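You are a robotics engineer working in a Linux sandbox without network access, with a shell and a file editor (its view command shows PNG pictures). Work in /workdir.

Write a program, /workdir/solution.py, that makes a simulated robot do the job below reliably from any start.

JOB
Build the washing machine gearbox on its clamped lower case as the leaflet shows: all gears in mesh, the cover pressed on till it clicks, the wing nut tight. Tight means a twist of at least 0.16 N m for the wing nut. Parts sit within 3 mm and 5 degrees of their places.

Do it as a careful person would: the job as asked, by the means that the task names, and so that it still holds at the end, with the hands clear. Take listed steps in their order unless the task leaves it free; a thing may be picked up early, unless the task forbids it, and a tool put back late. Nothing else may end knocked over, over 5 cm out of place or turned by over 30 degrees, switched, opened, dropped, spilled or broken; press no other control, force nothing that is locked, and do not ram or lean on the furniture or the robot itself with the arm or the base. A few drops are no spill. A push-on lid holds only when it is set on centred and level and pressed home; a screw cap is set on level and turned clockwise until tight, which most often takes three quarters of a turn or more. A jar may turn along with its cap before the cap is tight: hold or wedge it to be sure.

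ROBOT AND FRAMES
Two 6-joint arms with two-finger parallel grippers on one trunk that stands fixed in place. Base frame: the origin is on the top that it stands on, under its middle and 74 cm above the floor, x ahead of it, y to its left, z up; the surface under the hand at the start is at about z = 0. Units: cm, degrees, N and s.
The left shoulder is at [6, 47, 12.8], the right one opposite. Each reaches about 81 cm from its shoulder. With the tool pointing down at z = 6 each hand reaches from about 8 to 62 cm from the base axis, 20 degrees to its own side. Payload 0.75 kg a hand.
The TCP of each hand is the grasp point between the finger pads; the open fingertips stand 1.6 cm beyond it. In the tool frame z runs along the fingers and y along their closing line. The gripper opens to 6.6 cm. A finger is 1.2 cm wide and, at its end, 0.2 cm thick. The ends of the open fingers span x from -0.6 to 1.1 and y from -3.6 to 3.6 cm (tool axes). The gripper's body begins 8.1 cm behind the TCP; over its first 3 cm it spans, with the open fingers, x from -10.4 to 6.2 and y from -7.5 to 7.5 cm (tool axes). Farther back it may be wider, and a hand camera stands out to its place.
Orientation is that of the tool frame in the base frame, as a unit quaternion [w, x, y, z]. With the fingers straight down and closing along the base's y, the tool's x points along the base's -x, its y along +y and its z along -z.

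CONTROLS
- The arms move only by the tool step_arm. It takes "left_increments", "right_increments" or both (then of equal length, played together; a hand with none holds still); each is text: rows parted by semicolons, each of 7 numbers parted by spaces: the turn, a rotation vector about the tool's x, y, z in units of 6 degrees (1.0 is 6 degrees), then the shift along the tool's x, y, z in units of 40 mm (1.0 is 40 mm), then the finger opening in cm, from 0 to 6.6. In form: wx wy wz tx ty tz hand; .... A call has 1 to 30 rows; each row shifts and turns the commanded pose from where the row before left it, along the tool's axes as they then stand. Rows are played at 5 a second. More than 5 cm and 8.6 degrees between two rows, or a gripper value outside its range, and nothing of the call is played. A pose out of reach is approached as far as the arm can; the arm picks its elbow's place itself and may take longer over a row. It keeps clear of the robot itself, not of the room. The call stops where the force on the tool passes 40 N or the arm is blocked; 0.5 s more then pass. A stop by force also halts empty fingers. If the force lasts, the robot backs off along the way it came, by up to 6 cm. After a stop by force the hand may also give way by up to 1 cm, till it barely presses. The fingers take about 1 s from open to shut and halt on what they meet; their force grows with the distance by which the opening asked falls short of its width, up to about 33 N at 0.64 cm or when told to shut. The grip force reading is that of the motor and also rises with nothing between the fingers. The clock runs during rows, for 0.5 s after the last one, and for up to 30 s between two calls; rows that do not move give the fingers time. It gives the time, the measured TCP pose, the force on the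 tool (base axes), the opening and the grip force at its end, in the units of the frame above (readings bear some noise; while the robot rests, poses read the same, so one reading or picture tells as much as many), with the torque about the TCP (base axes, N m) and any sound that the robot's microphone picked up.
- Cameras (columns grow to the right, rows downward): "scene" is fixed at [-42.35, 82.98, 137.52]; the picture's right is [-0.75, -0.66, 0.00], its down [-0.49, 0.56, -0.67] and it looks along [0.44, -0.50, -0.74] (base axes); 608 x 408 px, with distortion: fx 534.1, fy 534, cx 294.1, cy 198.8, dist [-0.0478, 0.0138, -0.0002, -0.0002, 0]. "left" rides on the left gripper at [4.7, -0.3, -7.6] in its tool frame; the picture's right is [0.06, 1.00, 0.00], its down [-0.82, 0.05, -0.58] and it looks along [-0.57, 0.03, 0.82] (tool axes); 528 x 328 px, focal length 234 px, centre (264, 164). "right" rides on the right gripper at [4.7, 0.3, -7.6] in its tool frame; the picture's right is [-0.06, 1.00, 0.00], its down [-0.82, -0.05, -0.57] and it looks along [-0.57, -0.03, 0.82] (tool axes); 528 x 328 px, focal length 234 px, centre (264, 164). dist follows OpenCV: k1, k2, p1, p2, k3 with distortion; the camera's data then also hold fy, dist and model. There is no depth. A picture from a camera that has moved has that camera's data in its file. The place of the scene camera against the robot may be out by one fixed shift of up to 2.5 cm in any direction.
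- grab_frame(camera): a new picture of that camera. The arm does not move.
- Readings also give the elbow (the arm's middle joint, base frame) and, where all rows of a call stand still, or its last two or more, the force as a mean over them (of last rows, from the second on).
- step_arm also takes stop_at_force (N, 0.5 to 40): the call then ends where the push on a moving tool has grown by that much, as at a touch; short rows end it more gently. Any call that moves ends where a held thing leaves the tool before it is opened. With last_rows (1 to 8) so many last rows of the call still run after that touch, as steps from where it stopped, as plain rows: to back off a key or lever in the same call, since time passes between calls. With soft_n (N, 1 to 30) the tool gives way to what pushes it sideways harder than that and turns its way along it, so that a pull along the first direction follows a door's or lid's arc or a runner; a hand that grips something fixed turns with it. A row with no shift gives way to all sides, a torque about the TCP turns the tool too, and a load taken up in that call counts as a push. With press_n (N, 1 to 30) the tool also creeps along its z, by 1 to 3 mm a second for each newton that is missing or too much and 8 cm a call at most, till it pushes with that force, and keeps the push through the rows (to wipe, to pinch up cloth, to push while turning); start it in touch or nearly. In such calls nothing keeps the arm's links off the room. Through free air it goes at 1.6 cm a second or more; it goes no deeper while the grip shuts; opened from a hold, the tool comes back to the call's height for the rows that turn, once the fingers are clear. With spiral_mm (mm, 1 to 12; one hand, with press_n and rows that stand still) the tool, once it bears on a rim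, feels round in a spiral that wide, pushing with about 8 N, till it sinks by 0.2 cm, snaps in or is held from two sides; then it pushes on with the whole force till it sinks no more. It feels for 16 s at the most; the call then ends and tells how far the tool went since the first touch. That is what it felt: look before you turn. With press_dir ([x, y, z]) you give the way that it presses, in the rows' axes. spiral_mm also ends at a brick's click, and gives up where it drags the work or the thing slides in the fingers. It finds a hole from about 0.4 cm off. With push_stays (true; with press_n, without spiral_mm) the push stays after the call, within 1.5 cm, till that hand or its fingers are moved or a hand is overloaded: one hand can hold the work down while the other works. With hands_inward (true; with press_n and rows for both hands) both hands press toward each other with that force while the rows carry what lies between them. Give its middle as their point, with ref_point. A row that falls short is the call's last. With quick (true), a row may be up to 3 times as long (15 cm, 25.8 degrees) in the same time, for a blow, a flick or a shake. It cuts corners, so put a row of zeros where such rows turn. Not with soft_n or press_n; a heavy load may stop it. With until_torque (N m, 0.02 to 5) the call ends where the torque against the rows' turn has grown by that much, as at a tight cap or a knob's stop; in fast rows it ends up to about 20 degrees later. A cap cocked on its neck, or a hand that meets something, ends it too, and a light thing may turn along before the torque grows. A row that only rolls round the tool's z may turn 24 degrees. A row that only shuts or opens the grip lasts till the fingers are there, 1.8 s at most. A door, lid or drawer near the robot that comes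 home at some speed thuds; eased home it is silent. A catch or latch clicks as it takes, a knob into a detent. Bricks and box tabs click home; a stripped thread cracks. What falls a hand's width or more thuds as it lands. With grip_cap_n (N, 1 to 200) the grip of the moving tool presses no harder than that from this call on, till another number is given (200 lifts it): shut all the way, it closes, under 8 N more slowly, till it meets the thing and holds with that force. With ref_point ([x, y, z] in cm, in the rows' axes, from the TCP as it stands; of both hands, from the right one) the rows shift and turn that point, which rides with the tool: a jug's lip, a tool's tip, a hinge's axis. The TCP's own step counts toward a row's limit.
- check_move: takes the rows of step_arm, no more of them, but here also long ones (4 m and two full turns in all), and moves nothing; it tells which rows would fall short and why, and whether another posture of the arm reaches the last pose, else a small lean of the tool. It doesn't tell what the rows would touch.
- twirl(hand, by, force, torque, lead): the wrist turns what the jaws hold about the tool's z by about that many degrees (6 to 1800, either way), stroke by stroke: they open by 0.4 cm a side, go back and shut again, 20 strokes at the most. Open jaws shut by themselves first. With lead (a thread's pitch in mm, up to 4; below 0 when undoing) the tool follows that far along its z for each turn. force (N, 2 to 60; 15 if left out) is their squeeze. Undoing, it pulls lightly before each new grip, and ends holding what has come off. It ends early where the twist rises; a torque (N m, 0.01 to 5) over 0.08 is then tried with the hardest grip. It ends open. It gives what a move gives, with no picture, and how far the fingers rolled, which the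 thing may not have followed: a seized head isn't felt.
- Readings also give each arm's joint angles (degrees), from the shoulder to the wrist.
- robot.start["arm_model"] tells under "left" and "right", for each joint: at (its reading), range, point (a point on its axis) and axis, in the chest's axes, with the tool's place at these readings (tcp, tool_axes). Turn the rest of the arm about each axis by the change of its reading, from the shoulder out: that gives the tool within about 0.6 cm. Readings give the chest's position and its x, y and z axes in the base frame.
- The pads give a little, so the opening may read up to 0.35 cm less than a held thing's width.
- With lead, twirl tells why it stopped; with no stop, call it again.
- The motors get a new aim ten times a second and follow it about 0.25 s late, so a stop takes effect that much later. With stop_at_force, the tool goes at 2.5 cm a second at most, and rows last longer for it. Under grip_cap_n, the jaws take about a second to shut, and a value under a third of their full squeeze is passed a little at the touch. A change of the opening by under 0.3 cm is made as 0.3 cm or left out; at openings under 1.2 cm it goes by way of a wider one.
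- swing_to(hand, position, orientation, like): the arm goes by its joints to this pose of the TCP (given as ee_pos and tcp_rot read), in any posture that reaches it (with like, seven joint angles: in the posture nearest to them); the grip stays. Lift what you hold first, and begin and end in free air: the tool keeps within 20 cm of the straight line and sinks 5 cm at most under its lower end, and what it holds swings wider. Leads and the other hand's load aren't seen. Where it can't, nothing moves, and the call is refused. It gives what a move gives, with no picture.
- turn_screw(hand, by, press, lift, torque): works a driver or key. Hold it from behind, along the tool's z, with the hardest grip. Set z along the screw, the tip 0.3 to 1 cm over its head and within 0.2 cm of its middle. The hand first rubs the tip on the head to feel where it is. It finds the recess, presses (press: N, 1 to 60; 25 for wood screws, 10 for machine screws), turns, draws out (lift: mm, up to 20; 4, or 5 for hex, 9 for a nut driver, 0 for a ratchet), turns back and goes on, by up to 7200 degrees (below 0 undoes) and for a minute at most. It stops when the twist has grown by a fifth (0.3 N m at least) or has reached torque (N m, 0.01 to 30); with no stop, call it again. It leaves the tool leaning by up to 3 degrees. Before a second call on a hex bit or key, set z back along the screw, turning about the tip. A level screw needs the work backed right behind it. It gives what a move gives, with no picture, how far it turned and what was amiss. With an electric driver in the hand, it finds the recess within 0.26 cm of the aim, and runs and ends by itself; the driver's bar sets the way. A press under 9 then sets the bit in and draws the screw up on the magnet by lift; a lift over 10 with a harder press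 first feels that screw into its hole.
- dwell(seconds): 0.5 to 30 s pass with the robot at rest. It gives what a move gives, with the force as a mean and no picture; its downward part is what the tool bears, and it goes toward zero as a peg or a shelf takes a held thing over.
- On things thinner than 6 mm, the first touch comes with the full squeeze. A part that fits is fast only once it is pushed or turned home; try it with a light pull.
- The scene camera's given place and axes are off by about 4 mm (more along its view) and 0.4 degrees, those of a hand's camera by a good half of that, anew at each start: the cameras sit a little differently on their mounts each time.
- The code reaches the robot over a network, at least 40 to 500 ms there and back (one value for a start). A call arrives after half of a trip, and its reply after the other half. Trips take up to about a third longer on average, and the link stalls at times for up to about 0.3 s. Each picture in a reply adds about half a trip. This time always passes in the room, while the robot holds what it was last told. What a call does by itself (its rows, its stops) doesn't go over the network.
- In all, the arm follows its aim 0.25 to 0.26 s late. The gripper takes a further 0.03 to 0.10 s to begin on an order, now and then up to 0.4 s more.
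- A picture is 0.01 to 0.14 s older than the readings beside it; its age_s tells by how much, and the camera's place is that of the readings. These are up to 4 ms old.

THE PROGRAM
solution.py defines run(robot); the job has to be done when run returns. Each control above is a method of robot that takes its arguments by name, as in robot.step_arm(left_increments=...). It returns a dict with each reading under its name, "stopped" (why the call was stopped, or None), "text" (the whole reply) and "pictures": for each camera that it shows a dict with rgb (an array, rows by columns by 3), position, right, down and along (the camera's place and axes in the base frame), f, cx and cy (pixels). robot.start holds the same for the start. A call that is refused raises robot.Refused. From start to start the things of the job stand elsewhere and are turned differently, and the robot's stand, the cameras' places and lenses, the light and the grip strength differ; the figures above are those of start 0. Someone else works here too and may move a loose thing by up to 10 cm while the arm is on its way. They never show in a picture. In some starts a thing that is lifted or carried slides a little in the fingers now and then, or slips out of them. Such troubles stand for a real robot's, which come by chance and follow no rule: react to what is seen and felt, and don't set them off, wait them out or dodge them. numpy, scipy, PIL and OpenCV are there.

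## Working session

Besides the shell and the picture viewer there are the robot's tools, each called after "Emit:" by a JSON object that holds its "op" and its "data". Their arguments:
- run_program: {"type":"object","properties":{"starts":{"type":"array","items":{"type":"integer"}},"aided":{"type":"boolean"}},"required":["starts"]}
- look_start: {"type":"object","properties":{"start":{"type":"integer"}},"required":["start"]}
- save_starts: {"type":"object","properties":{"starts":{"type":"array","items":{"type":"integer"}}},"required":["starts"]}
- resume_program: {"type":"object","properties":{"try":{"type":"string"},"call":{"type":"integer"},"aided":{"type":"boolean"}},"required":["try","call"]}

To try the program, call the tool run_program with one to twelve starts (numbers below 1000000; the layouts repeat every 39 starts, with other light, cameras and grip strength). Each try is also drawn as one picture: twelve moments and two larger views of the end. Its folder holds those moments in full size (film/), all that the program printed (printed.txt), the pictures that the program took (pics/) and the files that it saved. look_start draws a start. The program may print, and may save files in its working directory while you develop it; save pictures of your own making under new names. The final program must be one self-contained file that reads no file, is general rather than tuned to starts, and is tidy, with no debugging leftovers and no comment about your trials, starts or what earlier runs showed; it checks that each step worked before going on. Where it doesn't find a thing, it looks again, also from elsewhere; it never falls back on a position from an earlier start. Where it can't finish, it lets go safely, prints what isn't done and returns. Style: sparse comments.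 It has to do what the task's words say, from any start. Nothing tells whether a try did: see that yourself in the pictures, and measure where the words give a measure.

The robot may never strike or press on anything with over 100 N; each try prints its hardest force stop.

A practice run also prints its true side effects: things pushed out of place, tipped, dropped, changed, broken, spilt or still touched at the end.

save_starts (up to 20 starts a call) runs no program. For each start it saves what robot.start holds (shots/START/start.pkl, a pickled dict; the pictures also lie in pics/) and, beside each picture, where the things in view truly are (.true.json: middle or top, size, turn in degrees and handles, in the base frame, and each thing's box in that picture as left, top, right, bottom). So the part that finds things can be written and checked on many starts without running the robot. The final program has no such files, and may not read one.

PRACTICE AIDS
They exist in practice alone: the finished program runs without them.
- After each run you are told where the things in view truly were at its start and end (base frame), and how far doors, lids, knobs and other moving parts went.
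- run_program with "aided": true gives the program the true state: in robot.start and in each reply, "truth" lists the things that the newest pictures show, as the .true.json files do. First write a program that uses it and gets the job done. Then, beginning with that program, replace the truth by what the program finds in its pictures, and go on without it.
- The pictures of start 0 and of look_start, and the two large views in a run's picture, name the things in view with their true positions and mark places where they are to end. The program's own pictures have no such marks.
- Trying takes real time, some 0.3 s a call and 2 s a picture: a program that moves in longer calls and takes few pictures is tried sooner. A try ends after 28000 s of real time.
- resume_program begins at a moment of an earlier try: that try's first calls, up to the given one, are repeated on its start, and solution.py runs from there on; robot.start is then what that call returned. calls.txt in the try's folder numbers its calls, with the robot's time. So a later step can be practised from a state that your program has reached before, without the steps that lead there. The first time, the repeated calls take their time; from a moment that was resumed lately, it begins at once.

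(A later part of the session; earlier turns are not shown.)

```bash
cd /workdir; cat src/f_bench.py src/f_fallen.py src/g_plan.py
```

```text
# ---------------------------------------------------------------- what stands where

class Thing:
    def __init__(self, kind, pose, slots, fallen):
        self.kind, self.pose, self.slots, self.fallen = kind, pose, slots, fallen
        self.evidence = 0.0

    def distance(self, p):
        return norm(self.pose[:2, 3] - p[:2])


class Bench:
    """A Kalman filter over the arms' errors and the places of the things on the bench."""

    UNMODELLED = np.diag([0.25, 0.25, 0.12, 0.035, 0.035, 0.06]) ** 2

    def __init__(self, arms):
        n = len(Arm.SPREAD)
        self.slots = {arm: n * k + np.arange(n) for k, arm in enumerate(arms)}
        self.covariance = np.diag(np.tile(Arm.SPREAD, len(arms)) ** 2)
        self.things = []

    def add(self, kind, T, spread=3.0, fallen=False):
        """A thing stands upright on the bench unless it has fallen."""
        pose = T if fallen else upright([*T[:2, 3], 0], yaw_of(T))
        thing = Thing(kind, pose, len(self.covariance) + np.arange(6), fallen)
        self.covariance = np.pad(self.covariance, (0, 6))
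        self.loosen(thing, spread, 10)
        self.things.append(thing)
        return thing

    def loosen(self, thing, shift, turn):
        free = np.array([thing.fallen, thing.fallen, 1, 1, 1, thing.fallen])
        self.covariance[thing.slots, thing.slots] += free * np.repeat([turn, shift], 3) ** 2

    def jacobian(self, view, T, thing=None):
        """How a thing at T would seem displaced in this view, for each entry of the state."""
        arm, J = view.arm, np.zeros((6, len(self.covariance)))
        for slot, e in zip(self.slots[arm], arm.error + 1e-3 * np.eye(len(arm.error))):
            J[:, slot] = gap(T, view.camera @ inv(arm.tool(view.q, e) @ arm.mount(e)) @ T) / 1e-3
        if thing:
            J[:, thing.slots] = np.kron(np.eye(2), T[:3, :3].T)
        return J

    def doubt(self, view, T, thing=None):
        J = self.jacobian(view, T, thing)
        return 2 * J @ self.covariance @ J.T + 4 * self.UNMODELLED

    def correct(self, view, J, surprise, noise):
        gain = self.covariance @ J.T @ inv(J @ self.covariance @ J.T + noise)
        change = gain @ surprise
        self.covariance = self.covariance - gain @ J @ self.covariance
        self.covariance = (self.covariance + self.covariance.T) / 2
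        slots = self.slots[view.arm]
        self.covariance[slots[:6], slots[:6]] += 0.015 ** 2
        for arm, slots in self.slots.items():
            arm.error = arm.error + change[slots]
        for thing in self.things:
            turn, shift = change[thing.slots].reshape(2, 3)
            thing.pose = frame(thing.pose[:3, 3] + shift, rot(turn) @ thing.pose[:3, :3])
        view.place()

    def update(self, view, thing, fit):
        """Take in a sighting. The fit's pose is brought in line with the corrected camera."""
        seen = inv(view.camera) @ fit.pose
        period = thing.kind.period
        thing.pose = thing.pose @ turned(period * np.round(yaw_of(inv(thing.pose) @ fit.pose) / period))
        J, surprise = self.jacobian(view, thing.pose, thing), gap(thing.pose, fit.pose)
        sight = inv(fit.pose) @ np.r_[view.eye, 1]
        blur = np.r_[0, 0, 0, sight[:3]] * 0.25 * norm(sight[:3]) / (view.f * min(thing.kind.radius, 5))
        noise = inv(fit.information / 2 + 1e-3 * np.eye(6)) + self.UNMODELLED + np.outer(blur, blur)

        def misfit():
            return surprise @ np.linalg.solve(J @ self.covariance @ J.T + noise, surprise)

        note('update', kind=thing.kind.name, surprise=surprise, misfit=misfit()) #dbg
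        if misfit() > 25 and thing.kind is not CASE:
            self.loosen(thing, 3, 30)
        self.correct(view, J, surprise, noise * max(1, misfit() / 12))
        thing.evidence += fit.score ** 2
        fit.pose = view.camera @ seen

    def sight_fingers(self, view):
        """The fingertips in the picture tell how the camera sits on its mount."""
        body, loose = [(view.fingers, frame())], np.diag([0.2, 0.2, 0.2, 0.4, 0.4, 0.4]) ** 2
        starts = [view.tool @ frame([0, 0, z]) for z in np.arange(-0.6, 0.7, 0.2)]
        fit = view.fit(body, view.search(body, starts, 30, False)[0], view.tool, loose, screened=False)
        note('fit', kind='fingers', fit=fit.__dict__.copy(), rel=gap(fit.pose, view.tool)) #dbg
        if fit.score > 0.55:
            J = np.eye(len(self.covariance))[self.slots[view.arm][6:12]]
            noise = inv(fit.information + inv(loose)) + np.diag([0.3, 0.3, 0.2, 0.04, 0.03, 0.05]) ** 2
            self.correct(view, J, gap(fit.pose, view.tool), noise)

    def check(self, view, kind, T, doubt):
        fit = view.match(kind, T, doubt)
        off = gap(T, fit.pose @ turned(-yaw_of(inv(T) @ fit.pose)))
        stands = np.all(abs(off[[0, 1, 5]]) < 3 * np.sqrt(np.diag(doubt))[[0, 1, 5]] + [1, 1, 0.1])
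        colour = view.coloured(kind, fit.pose)
        note('fit', kind=kind.name, fit=fit.__dict__.copy(), colour=colour, stands=stands, T=T, doubt=doubt) #dbg
        return fit if stands and fit.score > kind.least and colour > 0.3 else None

    def locate(self, view, thing):
        kind, T = thing.kind, thing.pose
        doubt = self.doubt(view, T, thing) + np.diag([0, 0, 0, 0.3, 0.3, 0.3 * thing.fallen]) ** 2
        if thing.fallen:
            body = [(kind.shape, frame())]
            starts = [T] + view.search(body, [T @ turned(a) for a in (-8, 0, 8)], 24)[:2]
            fit = max((view.fit(body, S, T, doubt) for S in starts), key=lambda f: f.score)
            note('fit', kind='fallen ' + kind.name, fit=fit.__dict__.copy()) #dbg
            fit = fit if fit.score > 0.8 * kind.least else None
        else:
            fit = self.check(view, kind, T, doubt)
        if fit:
            self.update(view, thing, fit)
        return fit

    def scan(self, view, kinds):
        """Find things of these kinds anywhere in the view, and enter them."""
        found = []
        for kind, place in view.candidates(kinds):
            T = frame(place)
            slack = 0.3 + 0.08 * kind.radius
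            fit = self.check(view, kind, T, self.doubt(view, T) + np.diag([0, 0, 90, slack, slack, 0]) ** 2)
            if fit and (not kind.ears or view.eared(kind, fit.pose) > 2):
                found.append((kind, fit, inv(view.camera) @ fit.pose))
        entered = []
        for kind, fit, seen in sorted(found, key=lambda f: -f[1].score - (f[0].radius > 3)):
            fit.pose = view.camera @ seen
            p = fit.pose[:3, 3]
            if any(t.distance(p) < 0.6 * (t.kind.radius + kind.radius) for t in entered):
                continue
            known = [t for t in self.things if t.kind is kind and t not in entered
                     and t.distance(p) < 1.7 + 2 * np.sqrt(np.diag(self.doubt(view, t.pose, t))[3:5].sum())]
            thing = min(known, key=lambda t: t.distance(p)) if known else self.add(kind, fit.pose)
            self.update(view, thing, fit)
            entered.append(thing)
        return entered


# ---------------------------------------------------------------- parts that lie anyhow

def attitudes(kind):
    """Turns that cover the ways in which a part can come to lie."""
    step, most = {PLANET: (18, 180), NUT: (22, 180), SUN: (11, 125)}.get(kind, (7, 60))
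    spins = np.arange(0, kind.period, {PLANET: 15, NUT: 22.5}.get(kind, 360))
    return [rot(tilt * heading(way)) @ rz(spin) for tilt in np.linspace(0, most, int(most / step) + 1)
            for way in np.linspace(0, 360, int(360 * np.sin(np.radians(tilt)) / step) + 1, endpoint=False)
            for spin in spins]


def busy_places(views, maps, size, places, count):
    """Those of the places that have many edges round them in every view, the busiest first."""
    busy = np.full(len(places), np.inf)
    for view, slants in zip(views, maps):
        sigma = 0.6 * size * view.f / norm(places.mean(0) - view.eye)
        density = cv2.GaussianBlur(np.float32(slants.max(0) > 0.4), (0, 0), sigma)
        busy = np.minimum(busy, view.sample(density, places) * view.shows(places))
    found = []
    while len(found) < count and busy.max() > 0.15 / size:
        found.append(places[busy.argmax()])
        busy[norm(places - found[-1], axis=1) < 1.5 + 0.5 * size] = 0
    return found


def poses_near(views, maps, kind, place):
    """Poses of a part near this place whose edges meet those of all the views, as (-share, pose), best first."""
    span = 1.2 + 0.35 * kind.radius
    shifts = np.mgrid[-span:span:0.15, -span:span:0.15, -span:span:0.25].reshape(3, -1).T
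    slides = [np.round(view.pixels(place + shifts) - view.pixels(place)).astype(int) for view in views]
    reach = int(np.abs(slides).max())
    maps, cells = [pad(m, reach) for m in maps], [(s + reach) @ [1, 2 * reach + 1] for s in slides]
    body, found = [(kind.shape if kind.radius < 3 else kind.round, frame())], []
    for R in attitudes(kind):
        T = frame(place - R @ kind.middle, R)
        polls = [view.votes(m, *view.outline(body, T), T, reach) for view, m in zip(views, maps)]
        shares = sum(votes.ravel()[c] for (votes, _), c in zip(polls, cells)) / (sum(n for _, n in polls) + 20)
        shares[shifts[:, 2] + kind.lowest(T) < -0.5] = 0
        found.append((-shares.max(), frame(shifts[shares.argmax()]) @ T))
    return sorted(found, key=first)


def refined(views, kind, T):
    def fit(shape, start, sigmas):
        return views[0].fit([(shape, frame())], start, start, np.diag([12, 12, 12, 1, 1, 1]) ** 2, sigmas, others=views[1:])

    starts = [T]
    if kind is not NUT:
        T = fit(kind.shape if kind is PLANET else kind.round, T, (2.2, 1.5)).pose
        spun = [T @ turned(a) for a in np.arange(0, kind.period, 10 / kind.radius)]
        starts = views[0].search(kind.ears or [(kind.shape, frame())], spun, 2)[:1] + [T]
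    if kind is PLANET:
        starts += [S @ about(0.8 * UP, rx(180)) for S in starts]
    return max((fit(kind.shape, S, (1.5, 1.0, 0.8)) for S in starts), key=lambda f: f.score)


def find_fallen(views, maps, kind, places):
    """Sightings of a part in any pose at the places, which must rest on edges that nothing else explains."""
    spots = busy_places(views, maps, min(kind.radius, 5.5), places, 5)
    found = sorted((pair for place in spots for pair in poses_near(views, maps, kind, place)[:6]), key=first)
    body, fits = [(kind.shape, frame())], []
    for _, T in found[:14]:
        fit = refined(views, kind, T)
        polls = [view.votes(pad(m, 1), *view.outline(body, fit.pose), fit.pose, 1) for view, m in zip(views, maps)]
        fit.strange = sum(votes.max() for votes, _ in polls) / (sum(n for _, n in polls) + 20) #dbg
        if sum(votes.max() - 0.12 * n for votes, n in polls) > 3 and kind.lowest(fit.pose) > -0.7:
            fits.append(fit)
    return fits


# ---------------------------------------------------------------- grips and ways

FINGER = np.array([(-0.1, 0.1, 1.56), (0.8, 0.1, 1.56), (-0.4, 0.6, 0.5), (1.1, 0.6, 0.5), (-0.7, 1.1, -0.5),
                   (1.3, 1.1, -0.5), (-1.5, 2.2, -3), (1.8, 2.2, -3), (-2.4, 2.8, -5.5), (2.7, 2.8, -5.5)])
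PALM = np.array([[x, k * y, -8.1] for k in (1, -1) for x, y in (
    (-10.4, 2.5), (-10.4, 0), (-6.5, 2.5), (-3, 7.5), (3, 7.5), (4.6, 5), (6.2, 2.5), (6.2, 0))])
POSTS = [(-2, 0, 9, 100), (6, 47, 10, 14), (6, -47, 10, 14)]  # the robot's own mast and bases: x, y, radius, top


def hand_at(point, facing, lean=0.0, depth=0.0):
    """The tool with its fingertips so deep past a point, leaning about its closing line."""
    return frame(point, rz(facing) @ ry(-lean) @ DOWN) @ frame(depth * UP - TIP)


def backed_off(T, lift):
    """The tool drawn up along its pads."""
    way = UP - T[2, 1] * T[:3, 1]
    return frame(lift * way / way[2]) @ T


class Grip:
    """The tool's pose in a part's frame, and the part's width between the fingers."""

    def __init__(self, point, facing, lean, depth, width, cost):
        self.pose = hand_at(point, facing, lean, depth)
        self.facing, self.lean, self.width, self.cost = facing, lean, width, cost


def top_grips(kind, leans):
    return [Grip(point + 0.4 * abs(np.sin(np.radians(lean))) * UP, facing, lean, 0, kind.width, (lean / 12) ** 2)
            for (point, facing), lean in itertools.product(kind.holds, leans)]


def side_grips(kind):
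    """Grips from any side, good for carrying a part but not for fitting it."""
    return [Grip(z * UP, facing, lean, depth, width, 5 - 6 * depth + abs(lean) / 8)
            for width, z, facings in kind.waists
            for facing, lean, depth in itertools.product(facings, range(-174, 181, 6), (0.5, 0.2))]


def hand_points(opening):
    finger = FINGER + [0, opening / 2, 0]
    return np.vstack([finger, finger * [1, -1, 1], PALM])


def crowding(T, opening, obstacles):
    """A cost for how near the hand at T comes to the bench and to these upright cylinders."""
    P = apply(T, hand_points(opening))
    tips, palm = P[:, 2].min(), P[-len(PALM):, 2].min()
    if tips < -0.45 or palm < 1.0:
        return np.inf
    x, y, r, top = np.array(obstacles + POSTS, float).T[:, :, None]
    clear = np.maximum(np.hypot(P[:, 0] - x, P[:, 1] - y) - r, P[:, 2] - top).min()
    return 6 * max(0, 1.2 - clear) ** 2 + 30 * (max(0, 0.15 - clear) + max(0, 0.05 - tips)) + max(0, 3 - palm)


def strain(arm, T, lift):
    """How awkward the tool pose T is, if the arm must also be able to rise from it."""
    if T[2, 2] > -0.5:
        return np.inf
    low, high = arm.joints(T), arm.joints(raised(T, lift))
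    if not (arm.allows(low, 2) and arm.allows(high, 1)):
        return np.inf
    return ((low[5] / 90) ** 2 + (low[3] / 45) ** 2 + (max(0, -10 - min(low[1], high[1])) / 6) ** 2
            + (max(0, 40 - high[2]) / 12) ** 2)


def eased(arm, T):
    """T, leant inward or outward as far as the arm needs to pass there."""
    side = np.cross(UP, unit((T[:3, 3] - arm.shoulder) * [1, 1, 0]))
    for lean in sorted(range(-40, 42, 2), key=abs):
        leant = frame(T[:3, 3], rot(lean * side) @ T[:3, :3])
        q = arm.joints(leant)
        if arm.allows(q) and q[1] > -25:
            return leant
    return T


def pickups(arm, kind, T, grips, obstacles):
    """The grips that work on a part at T, as (cost, grip), best first."""
    found, top = [], kind.extent(T)[3]
    for grip in grips:
        tool = T @ grip.pose
        if abs(tool[2, 1]) < 0.7:
            cost = grip.cost + (tool[2, 1] / 0.3) ** 2 + strain(arm, tool, top - apply(tool, TIP)[2] + 3)
            if cost < np.inf:
                cost += np.mean([crowding(tool, grip.width + spare, obstacles) for spare in (1, 2)])
                cost += 3 * sum(norm(gap(tool, failed) / [20, 20, 20, 3, 3, 3]) < 1 for failed in arm.failed)
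                found.append((cost, grip))
    return sorted((pair for pair in found if pair[0] < np.inf), key=first)


def placing(arm, kind, G, seats):
    """Of these seats for a part held as G, the easiest, as (cost, seat)."""
    return min(((strain(arm, T @ G, kind.entries[0] + 1.2), T) for T in seats), key=first)


def setting_down(arm, kind, grip, spots, obstacles):
    """The best pose in which to let go of a part on the bench, as (cost, pose). A part that cannot be
    stood up in one go is laid with its top toward the arm, from where it can be."""
    best = np.inf, None
    for ease, spot in spots:
        for (tilt, cost), twist in itertools.product(kind.rests, range(-135, 136, 45)):
            if ease + cost < best[0]:
                outward = bearing(spot - arm.shoulder)
                R = rz(outward + twist) @ ry(np.copysign(tilt, grip.lean)) @ rz(-grip.facing)
                T = frame(spot - kind.lowest(frame(R=R)) * UP, R)
                cost += ease + strain(arm, T @ grip.pose, kind.height + 3) + 5 * (tilt > 45) * (1 + R[:, 2] @ heading(outward))
                if cost < best[0]:
                    best = min(best, (cost + crowding(T @ grip.pose, grip.width + 2, obstacles), T), key=first)
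    return best


def way_to(arm, goal, obstacles):
    """Poses that lead the hand and its load over the obstacles to the goal."""
    start = arm.tool()
    x, y, r, top = np.array(obstacles, float).T[:, :, None]
    hand = hand_points(max(arm.width, arm.opening))
    poses = []
    for T in [start] + arm.line(start, goal, 2.5):
        discs = np.c_[apply(T, hand), np.full(len(hand), 1.5)]
        if arm.load:
            kind, pose = arm.load.kind, T @ arm.load.pose
            middle_x, middle_y, radius, _ = kind.extent(pose)
            discs = np.vstack([discs, [middle_x, middle_y, kind.lowest(pose), radius]])
        beside = np.hypot(x - discs[:, 0], y - discs[:, 1]) - r - discs[:, 3] - 1.5
        height = np.maximum(3.1, (top - 2 * np.maximum(beside, 0)).max(0)) + 1.3
        poses.append(eased(arm, raised(T, max(0, (height - discs[:, 2]).max()))))
    rise, sink = arm.line(start, poses[0], 2.0), arm.line(poses[-1], goal, 2.0)
    return [eased(arm, T) for T in rise + poses + poses[-1:] + sink] + [goal]
```

```bash
cd /workdir; sed -n 1,380p src/h_job.py
```

```text
# ---------------------------------------------------------------- the job

class Load:
    """A held part and its pose in the tool frame."""

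    PLAY = np.array([1.5, 3.0, 3.0, 0.1, 0.06, 0.1])  # about and along the tool's axes, at the fingertips

    def __init__(self, kind, grip, pose):
        self.kind, self.grip, self.pose = kind, grip, pose
        self.covariance = self.play()
        self.score, self.seen = 0.0, False

    def play(self):
        J = np.array([gap(self.pose, nudge(frame(TIP), 1e-3 * e) @ frame(-TIP) @ self.pose)
                      for e in np.diag(self.PLAY)]) / 1e-3
        return J.T @ J

    def sight(self, view):
        """Follow the part as it sits or slides in the fingers."""
        body, T = [(self.kind.shape, frame())], view.tool @ self.pose
        fit = view.fit(body, T, T, self.play())
        if fit.score < max(self.kind.least, 0.85 * self.score):
            starts = [view.tool @ frame(TIP, ry(a) @ rz(b)) @ frame(-TIP) @ self.pose
                      for a in range(-18, 19, 6) for b in range(-12, 13, 6)]
            others = [view.fit(body, S, S, 4 * self.play()) for S in view.search(body, starts, 20)[:4]]
            fit = max([fit] + [f for f in others if f.score > 1.1 * fit.score], key=lambda f: f.score)
        if self.kind is RING:
            fit.pose = view.by_ears(RING, fit.pose, 25)
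        note('fit', kind='held ' + self.kind.name, fit=fit.__dict__.copy(), rel=gap(T, fit.pose)) #dbg
        self.seen = fit.score > 0.7 * self.kind.least
        if not self.seen:
            return
        surprise = gap(T, fit.pose)
        noise = inv(fit.information / 2 + 1e-3 * np.eye(6)) + np.diag([0.3, 0.3, 0.2, 0.02, 0.02, 0.03]) ** 2
        prior = self.covariance + 0.01 * self.play()
        if surprise @ np.linalg.solve(prior + noise, surprise) > 16:
            say('slid', surprise) #dbg
            prior = prior + 9 * self.play()
        gain = prior @ inv(prior + noise)
        self.pose, self.covariance, self.score = nudge(self.pose, gain @ surprise), prior - gain @ prior, fit.score
        view.screens.append((self.kind.shape, view.tool @ self.pose))


class Job:
    PATIENCE = 30  # troubles
    SURVEY = (60, 40, -15), (80, 28, -28), (32, 38, -15), (5, 28, -28)  # azimuth, radius, lean
    FURTHER = (50, 28, -28), (20, 28, -15), (-10, 28, -15), (-30, 28, -28), (70, 36, -15), (45, 42, 0)
    SHIFTS = [frame(r * heading(a)) for r, turns in ((0, [0]), (0.12, range(0, 720, 144)), (0.25, range(0, 1080, 135)))
              for a in turns]
    TURNS = 0, 0.7, -0.7, 1.4, -1.4, 0.3, -0.3, 1, -1, 2.1, -2.1, 2.8, -2.8

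    def __init__(self, robot):
        self.robot = robot
        self.arms = Arm(robot, 'right'), Arm(robot, 'left')
        self.bench = Bench(self.arms)
        self.todo = list(ORDER)
        self.built = []  # kinds with their poses in the case's frame
        self.case = self.main = self.drive = self.lost = None
        self.refuted = []  # poses at which a closer look found nothing
        self.busy = self.arms[1]
        self.binding = self.tight = self.finished = False

    # ---- looking

    def look(self, arm):
        reply = self.robot.grab_frame(camera=arm.name)
        arm.listen(reply)
        picture = reply['pictures'][arm.name]
        arm.q = arm.inverse(camera_frame(picture) @ inv(arm.nominal_mount))
        view = View(picture, arm)
        note('view', arm=arm.name, q=arm.q, width=arm.width, error=arm.error, load=arm.load and arm.load.pose) #dbg
        if arm.bench is None:
            arm.bench = view.bench_colour()
        if arm.load:
            arm.load.sight(view)
        return view

    def loose(self, kind):
        return [t for t in self.bench.things if t.kind is kind]

    def weed(self):
        """Keep only the best-attested things, as many as there can be."""
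        kept, wanted = [], self.todo + [CASE]
        for t in sorted(self.bench.things, key=lambda t: -t.evidence - 10 * (t.kind.radius > 3)):
            if t.kind in wanted and all(k.distance(t.pose[:3, 3]) > 0.6 * (k.kind.radius + t.kind.radius) for k in kept):
                wanted.remove(t.kind)
                kept.append(t)
        self.bench.things = kept
        return wanted

    def sweep(self, arm, azimuth, radius, lean):
        self.use(arm)
        arm.opening = 6.6
        self.rise(arm, arm.pose(azimuth * arm.inward, radius, 22, (-lean, 0, 0)))
        view = self.look(arm)
        self.bench.sight_fingers(view)
        self.scan(view)
        return view

    def scan(self, view):
        self.bench.scan(view, [kind for kind in KINDS if kind in self.todo or (kind is CASE and not self.case)])

    def survey(self):
        for arm, spot in itertools.product(self.arms, self.SURVEY):
            self.sweep(arm, *spot)
        for arm, spot in itertools.product(self.arms, self.FURTHER):
            if self.weed():
                say('survey misses', [k.name for k in self.weed()]) #dbg
                self.sweep(arm, *spot)
        if CASE in self.weed():
            raise Hopeless('the lower case is nowhere to be seen')
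        self.case = self.loose(CASE)[0]
        self.main = min(self.arms, key=lambda arm: self.case.distance(arm.shoulder))

    def look_at(self, arm, place, distance, turn):
        """A view of this place past the open fingers, with the hand turned so far from straight out."""
        ray = unit(TIP - arm.mount()[:3, 3])
        facing, obstacles = bearing(place - arm.shoulder) + turn, self.surroundings()
        poses = [(lean, hand_at(place + 3 * heading(facing), facing, lean) @ frame(ray * (10 - distance)))
                 for lean in range(-40, 45, 5)]
        cost, pose = min(((strain(arm, T, 0) + abs(lean) / 15 + crowding(T, 6.6, obstacles), T)
                          for lean, T in poses), key=first)
        self.use(arm)
        arm.opening = 6.6
        if cost < np.inf:
            self.travel(arm, pose)
        return self.look(arm)

    def arm_for(self, place):
        return min(self.arms, key=lambda arm: max(45, norm((place - arm.shoulder)[:2])) - 10 * (arm is self.main))

    def in_reach(self, P):
        """Which of these points of the bench lie before the leaflet and where an arm can get at them."""
        x, y = P[..., 0], P[..., 1]
        free = (x > 0) & ((x < self.case.pose[0, 3] + 12.5) | (abs(y - self.case.pose[1, 3]) > 28))
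        return (free & np.all([np.hypot(x - a, y - b) > r for a, b, r, _ in POSTS], axis=0)
                & np.any([np.hypot(x - arm.shoulder[0], y - arm.shoulder[1]) < 68 for arm in self.arms], axis=0)
                & (abs(y - self.case.pose[1, 3]) < 46))

    def strange(self, view, kind):
        known = [([(t.kind.shape, frame())], t.pose, 0.6) for t in self.bench.things if t is not self.case]
        gearbox = [(CASE.shape, frame())] + [(k.shape, at) for k, at in self.built]
        return view.strange(kind, known + [(gearbox, self.case.pose, 0.1)], self.in_reach)

    def examine(self, kind, place):
        """Look from two sides for a part that lies anyhow near this place; gives the best sighting."""
        views = []
        for turn in (-45, 45):
            views.append(self.look_at(self.arm_for(place), place, 21 + kind.radius, turn))
            self.sight_case(views[-1])
        views[0].place()
        places = np.mgrid[-8:8:0.5, -8:8:0.5, 0.5:12:0.5].reshape(3, -1).T + place * [1, 1, 0]
        x, y, r, top = np.array(self.obstacles()).T
        floor = (top * (np.hypot(x - places[:, :1], y - places[:, 1:2]) < r + kind.radius)).max(1)
        maps = [self.strange(view, kind) for view in views]
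        sample(self, kind, place, views, None) #dbg
        fits = find_fallen(views, maps, kind, places[places[:, 2] < floor + 2])
        for fit in fits:
            fit.score -= 0.1 * sum(norm(T[:3, 3] - fit.pose[:3, 3]) < 1.5 for T in self.refuted)
            fit.score *= not any(k is kind and norm((self.case.pose @ at - fit.pose)[:3, 3]) < 1.5 for k, at in self.built)
        best = max(fits or [Fit(frame(place))], key=lambda f: f.score)
        say('examine', place, '%.2f' % best.score, best.pose[:3, 3], truth_gap(kind, best.pose)) #dbg
        return best

    def wide_views(self, near):
        """Views of the bench round a place, then of all of it."""
        for offset, turn in (((0, 0), 0), ((0, 0), 70), ((0, 0), -70), ((-14, 0), 0), ((0, 16), 0), ((0, -16), 0)):
            place = near + [*offset, 0]
            view = self.look_at(self.arm_for(place), place, 32, turn)
            self.sight_case(view)
            self.scan(view)
            yield view
        for spots in (self.SURVEY, self.FURTHER):
            for arm, spot in itertools.product(self.arms, spots):
                yield self.sweep(arm, *spot)

    def suspects(self, view, kind, near):
        """Places in the view at which something lies that is not accounted for, the nearest first."""
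        places = view.on_level(view.grid(), 1.5).reshape(-1, 3)
        places = places[(norm(places - view.eye, axis=1) < 1.7 * view.eye[2]) & (norm(places - near, axis=1) < 45)]
        found = busy_places([view], [self.strange(view, kind)], min(kind.radius + 1, 5.5), places, 6)
        return sorted(found, key=lambda place: norm(place - near))

    def take_in(self, kind, T):
        """Enter a part that has turned up again, be it in its very seat."""
        if not any(self.accept(at, inv(self.case.pose) @ T) for at in self.free_seats(kind)):
            self.bench.add(kind, T, 0.4, tilt_of(T) > 3.5 or T[2, 3] > 0.4).evidence = 1.0

    def search(self):
        """Look for the lost part round the place where it last was, then over the whole bench."""
        kind, near = self.lost[0], self.lost[1][:3, 3] * [1, 1, 0]
        missing, tried, best = self.weed().count(kind), [], Fit(None)
        for view in self.wide_views(near) if missing else ():
            if self.weed().count(kind) < missing:
                for thing in self.loose(kind):
                    if not thing.fallen and any(thing.distance(T[:3, 3]) < 1.5 for T in self.refuted):
                        thing.fallen = True
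                        self.bench.loosen(thing, 0.4, 5)
                return
            gearbox = [self.case.pose[:3, 3] + 3 * UP] * int(self.case.distance(near) < 7)
            for place in gearbox + self.suspects(view, kind, near):
                while all(norm((place - other)[:2]) > 4 for other in tried):
                    tried.append(place)
                    fit = self.examine(kind, place)
                    if fit.score > max(0.4, best.score - 0.1):
                        best, place = fit, apply(fit.pose, kind.middle)
                if best.score > 0.52:
                    return self.take_in(kind, best.pose)
        if missing and best.pose is None:
            raise Hopeless('the %s is nowhere to be seen' % kind.name)
        if missing:
            self.take_in(kind, best.pose)

    def gearbox(self):
        body = [(CASE.shape, frame())]
        for kind, at in self.built:
            body += [(kind.round, at), (blank(1.7, 1.5), at)] if kind in (PLANET, SUN) else [(kind.shape, at)]
        return body

    def sight_case(self, view):
        """The case's pose as it shows in this view."""
        body, T = self.gearbox(), self.case.pose
        doubt = self.bench.doubt(view, T, self.case)
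        reach = int(np.clip(3 * np.sqrt(doubt[3, 3] + doubt[4, 4]) * view.f / norm(T[:3, 3] - view.eye), 4, 30))
        fits = [view.fit(body, S, T, doubt) for S in [T] + view.search(body, [T], reach)]
        fit = max(fits, key=lambda f: f.score)
        note('fit', kind='gearbox', fit=fit.__dict__.copy(), rel=gap(T, fit.pose)) #dbg
        if fit.score < 0.45 or fit.length < 150:
            return self.case.pose
        self.bench.update(view, self.case, fit)
        weight = np.linalg.solve(fit.information / 2 + inv(Bench.UNMODELLED), fit.information / 2)
        return nudge(self.case.pose, weight @ gap(self.case.pose, fit.pose))

    def sight_on_case(self, view, case, kind, at, turn=3):
        """The pose, in the case's frame, of a part that sits at about this place, or None."""
        view = view.behind([(k.shape, T) for k, T in self.built if T is not at], case)
        fit = view.match(kind, case @ at, np.diag([1.5, 1.5, turn, 0.05, 0.05, 0.25]) ** 2)
        note('fit', kind='seated ' + kind.name, fit=fit.__dict__.copy(), rel=gap(case @ at, fit.pose)) #dbg
        say('seated', kind.name, '%.2f' % fit.score, gap(case @ at, fit.pose), truth_gap(kind, case @ at)) #dbg
        seen = inv(case) @ fit.pose
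        return seen if fit.score > kind.least and self.sits(at, seen) else None

    @staticmethod
    def sits(at, seen):
        off = seen[:3, 3] - at[:3, 3]
        return tilt_of(seen) < 4 and norm(off[:2]) < 0.3 and abs(off[2]) < 0.35

    def accept(self, at, seen):
        """Count the next part as built if it was seen in this seat."""
        kind = self.todo[0]
        if seen is None or not self.sits(at, seen):
            return False
        if kind in KEYED and abs(wrap(yaw_of(seen) - yaw_of(at), kind.period)) > 7:
            return False
        self.built.append((self.todo.pop(0), at if kind in KEYED else upright(at[:3, 3], yaw_of(seen))))
        return True

    # ---- moving about

    def obstacles(self, but=None):
        """Everything that the hands must keep off, as upright cylinders: x, y, radius, top."""
        things = [t.kind.extent(t.pose) for t in self.bench.things if t not in (but, self.case)]
        plate = [(*apply(self.case.pose, [x, y, 0])[:2], 2.5, 1.0) for x in np.linspace(-6.4, 6.4, 5) for y in (-4.4, 0, 4.4)]
        tubes = [(*apply(self.case.pose @ at, [x, y, 0])[:2], r, at[2, 3] + top)
                 for shape, at in self.gearbox() for x, y, r, _, _, top in shape.tubes]
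        return things + plate + tubes

    def surroundings(self, but=None):
        """The obstacles, and the room behind the case in which the leaflet leans."""
        x, y = self.case.pose[:2, 3]
        return self.obstacles(but) + [(x + 18 + 3 * k, y + dy, 4.5, 4 + 4 * k) for k in range(6) for dy in range(-18, 19, 4)]

    def travel(self, arm, goal):
        arm.anchor(afresh=True)
        arm.follow(way_to(arm, goal, self.obstacles()))

    def rise(self, arm, goal):
        here = arm.tool()
        arm.move(eased(arm, raised(here, max(0, 16 - here[2, 3]))), goal, step=3.0)

    def park(self, arm):
        self.rise(arm, arm.pose(10 * arm.inward, 36, 24))

    def use(self, arm):
        """Only one arm at a time is over the work."""
        if self.busy is not arm:
            self.park(self.busy)
            self.busy = arm

    # ---- picking

    def free_seats(self, kind):
        """The free seats for a kind in the case's frame, turned so that all teeth mesh, the farthest first."""
        turn = {CARRIER: self.drive, PLANET: 15 - 2 * self.drive, SUN: 4 * self.drive}.get(kind, 0)
        if kind is not PLANET:
            return [upright(kind.seat * UP, turn)]
        pins = [3.01 * heading(self.drive + a) + kind.seat * UP for a in range(0, 360, 90)]
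        pins.sort(key=lambda p: -norm(apply(self.case.pose, p) - self.main.shoulder))
        return [upright(p, turn) for p in pins if all(norm(at[:2, 3] - p[:2]) > 1 for _, at in self.built)]

    def seats(self, kind):
        """The next seat, in all the ways that the part may be turned in it."""
        seat = self.case.pose @ self.free_seats(kind)[0]
        return [seat @ turned(a) for a in range(0, 360, 15 if kind in (PULLEY, NUT) else kind.period)]

    def seat_for(self, kind, G):
        return inv(self.case.pose) @ placing(self.main, kind, G, self.seats(kind))[1]

    def direct_grip(self, thing):
        """The best grip with which the main arm can take a thing straight to its seat, as (cost, grip)."""
        kind, seats = thing.kind, self.seats(thing.kind)
        grips = top_grips(kind, [0] if kind is NUT else range(-24, 25, 8))
        best = np.inf, None
        for cost, grip in pickups(self.main, kind, thing.pose, grips, self.surroundings(thing)):
            if cost < best[0]:
                best = min(best, (cost + placing(self.main, kind, grip.pose, seats)[0], grip), key=first)
        return best

    def free_spots(self, arm, kind, near, obstacles):
        """Spots on the bench where this arm can leave a part for the main arm, as (cost, spot), best first."""
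        x, y, r, _ = np.array(obstacles + POSTS).T
        spots = np.mgrid[8:self.case.pose[0, 3] + 4:1.5, -36:30:1.5, 0:1].reshape(3, -1).T
        room = (np.hypot(x - spots[:, :1], y - spots[:, 1:2]) - r).min(1) - kind.radius
        cost = np.maximum(0, 4 - room) ** 2 + 20 * (room < 1.2) + norm(spots - near, axis=1) / 30
        for shoulder in (arm.shoulder, self.main.shoulder):
            cost += (np.maximum(0, abs(norm((spots - shoulder)[:, :2], axis=1) - 41) - 9) / 3) ** 2
        chosen = []
        for k in np.argsort(cost):
            if len(chosen) < 8 and room[k] > 0.3 and all(norm(spots[k] - spot) > 4 for _, spot in chosen):
                chosen.append((cost[k], spots[k]))
        return chosen

    def staging(self, thing):
        """An arm, a grip and a pose that stand a thing within easy reach of the main arm, with their cost."""
        kind, obstacles = thing.kind, self.surroundings(thing)
        grips = top_grips(kind, range(-32, 49, 8)) + (side_grips(kind) if thing.fallen or kind is NUT else [])
        best = np.inf, None
        for arm in self.arms:
            spots = self.free_spots(arm, kind, thing.pose[:3, 3], obstacles)
            by_lean = {grip.lean: (cost, grip) for cost, grip in pickups(arm, kind, thing.pose, grips, obstacles)[::-1]}
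            for cost, grip in sorted(by_lean.values(), key=first):
                if cost < best[0]:
                    more, T = setting_down(arm, kind, grip, spots, obstacles)
                    best = min(best, (cost + more, (arm, grip, T)), key=first)
        return best

    def doubt(self, thing, why):
        self.bench.things.remove(thing)
        self.refuted.append(thing.pose)
        self.lost = thing.kind, thing.pose
        raise Trouble(why % thing.kind.name)

    def follow_up(self, arm, thing):
        view = self.look(arm)
        if not self.bench.locate(view.behind(self.gearbox(), raised(self.case.pose, -0.5)), thing):
            self.doubt(thing, 'the %s is not where it was')

    def pick(self, arm, thing, grip):
        kind, planned = thing.kind, thing.pose
        self.use(arm)
        tool = planned @ grip.pose
        above = kind.extent(planned)[3] - apply(tool, TIP)[2]
        spare = min((2, 1.5, 1), key=lambda spare: crowding(tool, grip.width + spare, self.surroundings(thing)) - 2 * spare)

        def goal(lift):
            turn = kind.period * np.round(yaw_of(inv(thing.pose) @ planned) / kind.period)
            return backed_off(thing.pose @ turned(turn) @ grip.pose, lift)

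        arm.failed.append(tool)
        arm.opening = 6.6
        self.travel(arm, eased(arm, goal(above + 4)))
        self.follow_up(arm, thing)
        arm.opening = min(6.6, grip.width + spare)
        arm.move(goal(above + 0.8))
        self.follow_up(arm, thing)
        arm.settle(goal(above + 0.8), within=0.15)
        arm.move(goal(0.15), step=0.6)
        self.follow_up(arm, thing)
```

```bash
cd /workdir; sed -n 381,720p src/h_job.py; cat dev/e9.py; cat dev/story.sh; cat dev/calls.py
```

```text
        arm.settle(goal(0))
        say('grasp', kind.name, arm.name, 'miss', arm.miss(goal(0)), 'q', arm.q.round(), truth_gap(kind, thing.pose)) #dbg
        aside = apply(inv(arm.tool()) @ goal(0), TIP)[1]
        pose = frame([0, -aside, 0]) @ inv(arm.tool()) @ thing.pose
        arm.jaws(0.0, 2)
        say('width %.2f' % arm.width) #dbg
        if abs(arm.width - grip.width + 0.15) > 0.45:
            self.doubt(thing, 'the fingers did not close on the %s as they should')
        self.bench.things.remove(thing)
        arm.load = Load(kind, grip, pose)
        arm.move(raised(arm.tool(), 1.5), step=0.6)
        self.look(arm)
        arm.failed.pop()
        self.refuted = []
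        say('held %.2f' % arm.load.score, gap(pose, arm.load.pose), truth_gap(kind, arm.tool() @ arm.load.pose)) #dbg

    def release(self, arm, spread=1.2):
        """Let go of the load and rise clear of it."""
        kind, T = arm.load.kind, arm.tool() @ arm.load.pose
        arm.rest()
        arm.jaws(arm.width + spread)
        arm.load, self.lost = None, (kind, T)
        arm.move(raised(arm.tool(), kind.extent(T)[3] + 1.2 - apply(arm.tool(), TIP)[2]), step=0.8)
        return T

    def put_down(self, arm, T):
        kind = arm.load.kind
        self.travel(arm, raised(T, 1.5) @ inv(arm.load.pose))
        self.look(arm)
        arm.move(raised(T, -0.3) @ inv(arm.load.pose), step=0.3, relax=False)
        thing, self.lost = self.bench.add(kind, self.release(arm), 0.5, tilt_of(T) > 45), None
        self.follow_up(arm, thing)

    def rehearse(self, kind, G):
        """A wide part will hide the gearbox, so sight it first from where the hand will then be."""
        self.use(self.main)
        self.main.opening = 6.6
        self.travel(self.main, raised(self.case.pose @ self.seat_for(kind, G), kind.entries[0] + 0.4) @ G)
        for _ in range(2):
            self.sight_case(self.look(self.main))

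    def fetch(self, kind):
        """Get a part of this kind into the main hand."""
        for _ in range(5):
            if not self.loose(kind):
                self.lost = kind, self.case.pose
                raise Trouble('no %s has been seen' % kind.name)
            cost, grip, thing = min(((*self.direct_grip(t), t) for t in self.loose(kind)), key=first)
            say('plan', kind.name, thing.pose[:2, 3], 'cost %.1f' % cost) #dbg
            detour, plan = self.staging(thing) if cost > 4.5 else (np.inf, None)
            if grip and cost < detour + 3:
                if kind in (COVER, PULLEY):
                    self.rehearse(kind, grip.pose)
                return self.pick(self.main, thing, grip)
            if plan is None:
                break
            arm, grip, T = plan
            say('stage', arm.name, T[:2, 3], 'cost %.1f' % detour, 'lean', grip.lean, 'width', grip.width, 'tilt %.0f' % tilt_of(T)) #dbg
            self.pick(arm, thing, grip)
            self.put_down(arm, T)
        raise Trouble('the %s is out of reach' % kind.name)

    # ---- fitting

    def height(self, seat, point=(0, 0, 0)):
        return apply(inv(seat) @ self.main.tool() @ self.main.load.pose, point)[2]

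    def line_up(self, at, lift):
        """Hold the part true over its seat; gives the seat as last seen."""
        arm = self.main
        for _ in range(3):
            seat = self.sight_case(self.look(arm)) @ at
            if not arm.load.seen:
                raise Trouble('the %s does not show in the fingers' % arm.load.kind.name)
            goal, foot = raised(seat, lift) @ inv(arm.load.pose), arm.load.pose[:3, 3]
            miss = norm(arm.miss(goal, foot))
            say('line up', arm.miss(goal, foot), truth_gap(arm.load.kind, arm.tool() @ arm.load.pose, seat @ inv(at))) #dbg
            arm.settle(goal, foot)
            if miss < 0.3:
                break
        return seat

    def lower(self, seat, lift, twist, point=(0, 0, 0), over=raised):
        """Bring this point of the part down to a height over the seat, twisting to and fro."""
        arm, start = self.main, self.height(seat, point)
        heights = np.r_[np.linspace(start, lift, int(max(start - lift, 0) / 0.15) + 4)[1:], [lift] * 4]
        turns = twist * np.sin(np.pi / 2 * np.arange(len(heights))[::-1])
        arm.follow([over(seat @ turned(a), z) @ inv(arm.load.pose) for z, a in zip(heights, turns)], relax=False)
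        say('lower %.2f -> %.2f' % (lift, self.height(seat, point)), gap(seat, arm.tool() @ arm.load.pose)[:5], arm.reply[arm.name + '_contact_force']) #dbg

    def enter(self, seat, entry, trials, twist, point=(0, 0, 0), over=raised):
        """Peck round the seat till this point of the part sinks past a height; gives the seat that was felt."""
        arm = self.main
        for trial in trials:
            tried = seat @ trial
            arm.settle(over(tried, entry + 0.3) @ inv(arm.load.pose), apply(arm.load.pose, point))
            self.lower(tried, entry - 0.6, twist, point, over)
            if arm.load.kind is RING:  # held by its wall, it tips in the fingers where it catches
                self.look(arm)
                say('  seen %.2f' % self.height(tried, point)) #dbg
            if self.height(tried, point) < entry - 0.3:
                return tried
            arm.move(over(tried, entry + 0.3) @ inv(arm.load.pose), step=0.3)
            self.look(arm)
        raise Trouble('the %s does not go in' % arm.load.kind.name)

    def dowel_ring(self, seat):
        """Tip the ring onto the nearer dowel, then swing its other ear onto the second."""
        near = min((6.3 * heading(a) for a in (0, 180)), key=lambda p: norm(apply(self.main.load.pose, p) - TIP))

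        def slanted(T, low, high):
            return raised(T, low) @ about(near, ry(np.degrees((high - low) / (2 * near[0]))))

        seat = self.enter(seat, 2.55, self.SHIFTS, 0, near, lambda T, z: slanted(T, z, z + 0.9))
        swings = [about(near, rz(a)) for a in self.TURNS]
        self.enter(seat, 2.55, swings, 0, -near, lambda T, z: slanted(T, 1.9, z))

    def insert(self):
        arm, kind = self.main, self.main.load.kind
        at = self.seat_for(kind, inv(arm.load.pose))
        twist = 8 / kind.radius
        self.travel(arm, raised(self.case.pose @ at, kind.entries[0] + 1.0) @ inv(arm.load.pose))
        seat = self.line_up(at, kind.entries[0] + 0.4)
        if kind is RING:
            arm.move(raised(seat, 3.4) @ inv(arm.load.pose), step=0.8)
            seat = self.line_up(at, 3.0)
            self.dowel_ring(seat)
        felt = seat
        for entry in kind.entries[kind in (RING, SUN):]:
            felt = self.enter(felt, entry, self.SHIFTS, twist)
        if kind is COVER:
            self.look(arm)
            felt = self.enter(felt, 0.95, [turned(a) for a in self.TURNS], 0.5)
        if kind is NUT:
            z = self.height(felt) - 0.1
            arm.follow([felt @ upright(z * UP, -a) @ inv(arm.load.pose) for a in range(6, 140, 6)], relax=False)
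        else:
            self.push_home(felt, twist)
        self.release(arm, 0.8)
        view = self.look(arm)
        if not self.accept(at, self.sight_on_case(view, self.sight_case(view), kind, at, 3 if kind in KEYED else 90)):
            raise Trouble('the %s does not show in its seat' % kind.name)
        self.lost = None

    def push_home(self, seat, twist):
        arm = self.main
        for trial in self.SHIFTS[:6]:
            self.lower(seat @ trial, -0.3, twist)
            if self.height(seat) < 0.3:
                return
            arm.move(raised(arm.tool(), 0.2), step=0.3)
        raise Trouble('the %s does not go home' % arm.load.kind.name)

    def clicked(self):
        sounds = [sound for sound in self.main.heard if sound in ('snap', 'click', 'pop')]
        return COVER not in self.todo and bool(sounds) and sounds[-1] != 'pop'

    def press_cover(self):
        """Press with the fingertips on both sides of the hub, harder and harder, till it clicks."""
        arm = self.main
        self.use(arm)
        at = next(T for kind, T in self.built if kind is COVER)
        G = pickups(arm, COVER, self.case.pose @ at, top_grips(COVER, [0]), [])[0][1].pose
        arm.opening = 4.0
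        if norm(arm.miss(self.case.pose @ at @ G)[:2]) > 1:
            self.travel(arm, raised(self.case.pose @ at @ G, 2.5))
        goal = self.sight_case(self.look(arm)) @ at @ G
        arm.settle(goal)
        arm.follow([raised(goal, -z) for z in (0.2, 0.4, 0.5)], (0, 0, 2), relax=False)
        arm.jaws(0.0, 2)
        for push in (10, 17, 23, 28, 32, 36, 40, 44):
            arm.follow([raised(goal, -0.3)] * 4, push, relax=False)
            say('push', push, arm.miss(goal), arm.reply[arm.name + '_contact_force']) #dbg
            if self.clicked() or norm(arm.reply[arm.name + '_contact_force']) > 34:
                break
        arm.follow([raised(goal, -0.3)] * 3, (push / 2, 6, 3), relax=False)
        arm.jaws(4.0)
        arm.move(raised(goal, 2.5), step=0.8)
        if not self.clicked():
            raise Trouble('the cover has not clicked')

    def twist(self):
        return abs(self.main.reply[self.main.name + '_wrist_torque'][2])

    def spin(self, nut, G):
        """Run the nut round by its wings as far as the wrist goes; True if it begins to bind."""
        arm = self.main
        try:
            for turns in np.array_split(np.arange(4, 110 - arm.q[5], 6), 3):
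                arm.follow([nut @ turned(-a) @ G for a in turns], relax=False, until_torque=0.14)
                if self.twist() > 0.15:
                    return True
        except Trouble:
            if 'torque' not in str(arm.reply['stopped']):
                raise
            return True
        return False

    def stroke(self, nut, G):
        """Once the nut binds, turn it only a few degrees at a time."""
        arm = self.main
        self.binding = self.binding or self.spin(nut, G)
        if self.binding:
            a = yaw_of(inv(nut) @ arm.tool() @ inv(G))
            while self.twist() < 0.4 and arm.q[5] < 155:
                a -= 3
                arm.follow([nut @ turned(a + d) @ G for d in (1.5, 0)], relax=False)
                say(' step', self.twist(), 'q6 %.1f' % arm.q[5], arm.miss(nut @ G)) #dbg
            self.binding, self.tight = self.twist() > 0.15, self.twist() >= 0.4

    def sight_nut(self, G):
        """Wind the wrist back with the fingers wide round the nut, and see how the nut stands."""
        arm, at = self.main, self.built[-1][1]
        arm.jaws(6.2)
        arm.anchor(afresh=True)
        around = upright((self.case.pose @ at)[:3, 3], yaw_of(arm.tool() @ inv(G))) @ G
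        if norm(arm.miss(around)) > 0.7:
            self.travel(arm, raised(around, 3))
            arm.settle(raised(around, 3), within=0.2)
            arm.move(around, step=0.8)
        arm.roll(-110 - arm.q[5])
        view = self.look(arm)
        case = self.sight_case(view)
        seen = self.sight_on_case(view, case, NUT, at, 90)
        if seen is None:
            raise Trouble('the wing nut does not show on the shaft')
        self.built[-1] = NUT, upright(seen[2, 3] * UP, yaw_of(seen))
        return case @ self.built[-1][1]

    def tighten(self):
        """The fingers stay just clear of the nut's body, so that they cannot tug at the shaft."""
        arm, G = self.main, hand_at(0.35 * UP, 0)
        self.use(arm)
        for _ in range(24):
            nut = self.sight_nut(G)
            self.finished = self.tight and self.built[-1][1][2, 3] < PULLEY.seat + PULLEY.height + 0.15
            if self.finished:
                return
            nut = min((nut, nut @ turned(180)), key=lambda T: abs(wrap(arm.joints(T @ G)[5] + 55)))
            arm.settle(nut @ G, within=0.12)
            arm.jaws(2.4)
            if self.tight:  # the shaft has ridden up
                say('press shaft') #dbg
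                arm.follow([raised(nut @ G, -z) for z in (0.2, 0.4, 0.6, 0.6, 0.3, 0)], (0, 0, 5, 5, 0, 0))
            else:
                self.stroke(nut, G)
        raise Trouble('the wing nut does not come down tight')

    def inspect_drive(self):
        arm = self.main
        self.use(arm)
        facing, turns = bearing(self.case.pose[:3, 3] - arm.shoulder), []
        for turn, back, z in ((35, 5, 10), (-35, 5, 10), (0, 2, 7)):
            place = self.case.pose[:3, 3] - back * heading(facing + turn) + z * UP
            self.travel(arm, eased(arm, hand_at(place, facing + turn, 0)))
            view = self.look(arm)
            seen = self.sight_on_case(view, self.sight_case(view), DRIVE, frame(CARRIER.seat * UP), 15)
            if seen is not None:
                turns.append(wrap(yaw_of(seen), 90))
        if not turns:
            raise Trouble('the square drive does not show in the case')
        self.drive = turns[-1] if abs(np.median(turns)) > 3 else 0.0

    # ---- the whole

    def recover(self, failures):
        """Get the hand free after a trouble. A part that is home, or will not come away, stays where it is."""
        arm = self.busy
        arm.take(self.robot.dwell(seconds=1.0))
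        if arm.emptied():
            self.lost, arm.load = (arm.load.kind, arm.tool() @ arm.load.pose), None
            say('dropped', self.lost[0].name, 'from', self.lost[1][:3, 3], 'case', self.case.pose[:2, 3]) #dbg
        if not arm.load:
            arm.rest()
            arm.jaws(arm.width + 1.0 * (arm.width > 0.4))
            return arm.move(eased(arm, raised(arm.tool(), max(0, 14 - arm.tool()[2, 3]))))
        kind, here = arm.load.kind, (arm.tool() @ arm.load.pose)[:3, 3]
        obstacles = self.surroundings()
        _, T = setting_down(arm, kind, arm.load.grip, self.free_spots(arm, kind, here, obstacles), obstacles)
        if T is None or failures > 2 or norm(here - self.seats(kind)[0][:3, 3]) < 0.5:
            self.release(arm)
        else:
            self.put_down(arm, T)

    def step(self):
        if self.case is None:
            self.survey()
        elif self.drive is None:
            self.inspect_drive()
        elif self.lost:
            self.search()
            self.lost = None
        elif self.todo[:1] == [PULLEY] and not self.clicked():
            self.press_cover()
        elif self.todo:
            checkpoint(self) #dbg
            self.fetch(self.todo[0])
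            self.insert()
        else:
            checkpoint(self, 'tighten') #dbg
            self.tighten()

    def build(self):
        troubles = failures = 0
        while not self.finished:
            try:
                if failures:
                    self.recover(failures)
                failures = 0
                if troubles >= self.PATIENCE:
                    raise Hopeless('too much has gone wrong')
                self.step()
            except (Trouble, self.robot.Refused) as trouble:
                say('TROUBLE', trouble) #dbg
                troubles, failures = troubles + 1, failures + 1
                if failures > 6:
                    raise Hopeless(str(trouble))

    def withdraw(self):
        try:
            self.park(self.busy)
        except (Trouble, self.robot.Refused) as trouble:
            print('The hand is not clear:', trouble)

    def report(self):
        left = ['fitting the ' + kind.name for kind in self.todo]
        left += ['pressing the cover home'] * (not self.clicked()) + ['tightening the wing nut'] * (not self.finished)
        print('Not done: ' + ', '.join(left) if left else 'The gearbox is built.')


def run(robot):
    job = Job(robot)
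    try:
        job.build()
    except Hopeless as reason:
        print('Giving up:', reason)
    job.withdraw()
    job.report()


_send, _insert = Arm.send, Job.insert
DROP = dict(at=None, done=set(), rng=None)
def _drop_insert(self):
    if DROP['rng'] is None: DROP['rng'] = np.random.default_rng(int(abs(self.case.pose[0, 3]) * 1e4))
    rng = DROP['rng']
    if len(self.built) not in DROP['done']:
        DROP['done'].add(len(self.built))
        DROP['at'] = (0, rng.uniform(0.35, 0.9)) if rng.random() < 0.75 else (rng.integers(1, 4), rng.random())
    try: _insert(self)
    finally: DROP['at'] = None
def _drop_send(self, rows, **o):
    if DROP['at'] and self.load and self.opening == 0:
        k, f = DROP['at']; DROP['at'] = (k - 1, f) if k else None
        if k == 0:
            n = int(f * len(rows)); key = self.name + '_increments'
            if n > 20: _send(self, rows[:n - 20]); rows, n = rows[n - 20:], 20
            self.load, load = None, self.load
            a = [self.text(rows[:n])[key]] * (n > 0); self.opening = 6.6 if load.kind is not RING else 3.0
            b = self.text((list(rows[n:]) + [np.zeros(6)] * 2)[:2] + [np.zeros(6)] * 5)[key]
            self.aim = None
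            try: self.call('step_arm', **{key: '; '.join(a + [b])})
            finally: self.load = load; load.grip = copy.copy(load.grip); load.grip.width = 9
            raise Trouble('forced drop')
    _send(self, rows, **o)
Arm.send, Job.insert = _drop_send, _drop_insert
#!/bin/bash
# story.sh RUN [from] [n]
grep -E "TROUBLE|dropped|examine|stage|==== |REFUSED" runs/$1/say.txt | grep -v "forced drop" | awk -v a=${2:-0} '{n=substr($1,2)+0; if(n>=a) print}' | sed -E 's/ [0-9]+s\]/]/; s/; the commanded.*//; s/ case \[.*//; s/==== checkpoint/==/; s/ +/ /g; s/yaw -?[0-9]+ //; s/([0-9]\.[0-9])[0-9]([] ])/\1\2/g' | cut -c1-140 | head -${3:-30}
import sys; sys.path.insert(0,'/workdir/dev')
from off import *
run,lo,hi=sys.argv[1],int(sys.argv[2]),int(sys.argv[3])
L=load(run); A={n:Arm(Fake(L),n) for n in('right','left')}; n=0
for e in L:
    if e['tag']=='pic': n=e['n']
    if e['tag']=='view': A[e['arm']].error=e['error']
    if e['tag']=='call':
        n+=1
        if lo<=n<=hi:
            r=e['reply']; a=A[e['arm']]; k=e['arm']
            print(n,k[0],e['control'][:5],len(e['options'].get(k+'_increments','').split(';')),'tip',apply(a.tool(e['q']),TIP),'q',e['q'].round(),'q-aim',(e['q']-a.inverse(e['aim']))[[1,2,4]] if e['aim'] is not None else '','F',r[k+'_contact_force'],r[k+'_wrist_torque'][2],'w',r[k+'_width'])
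```

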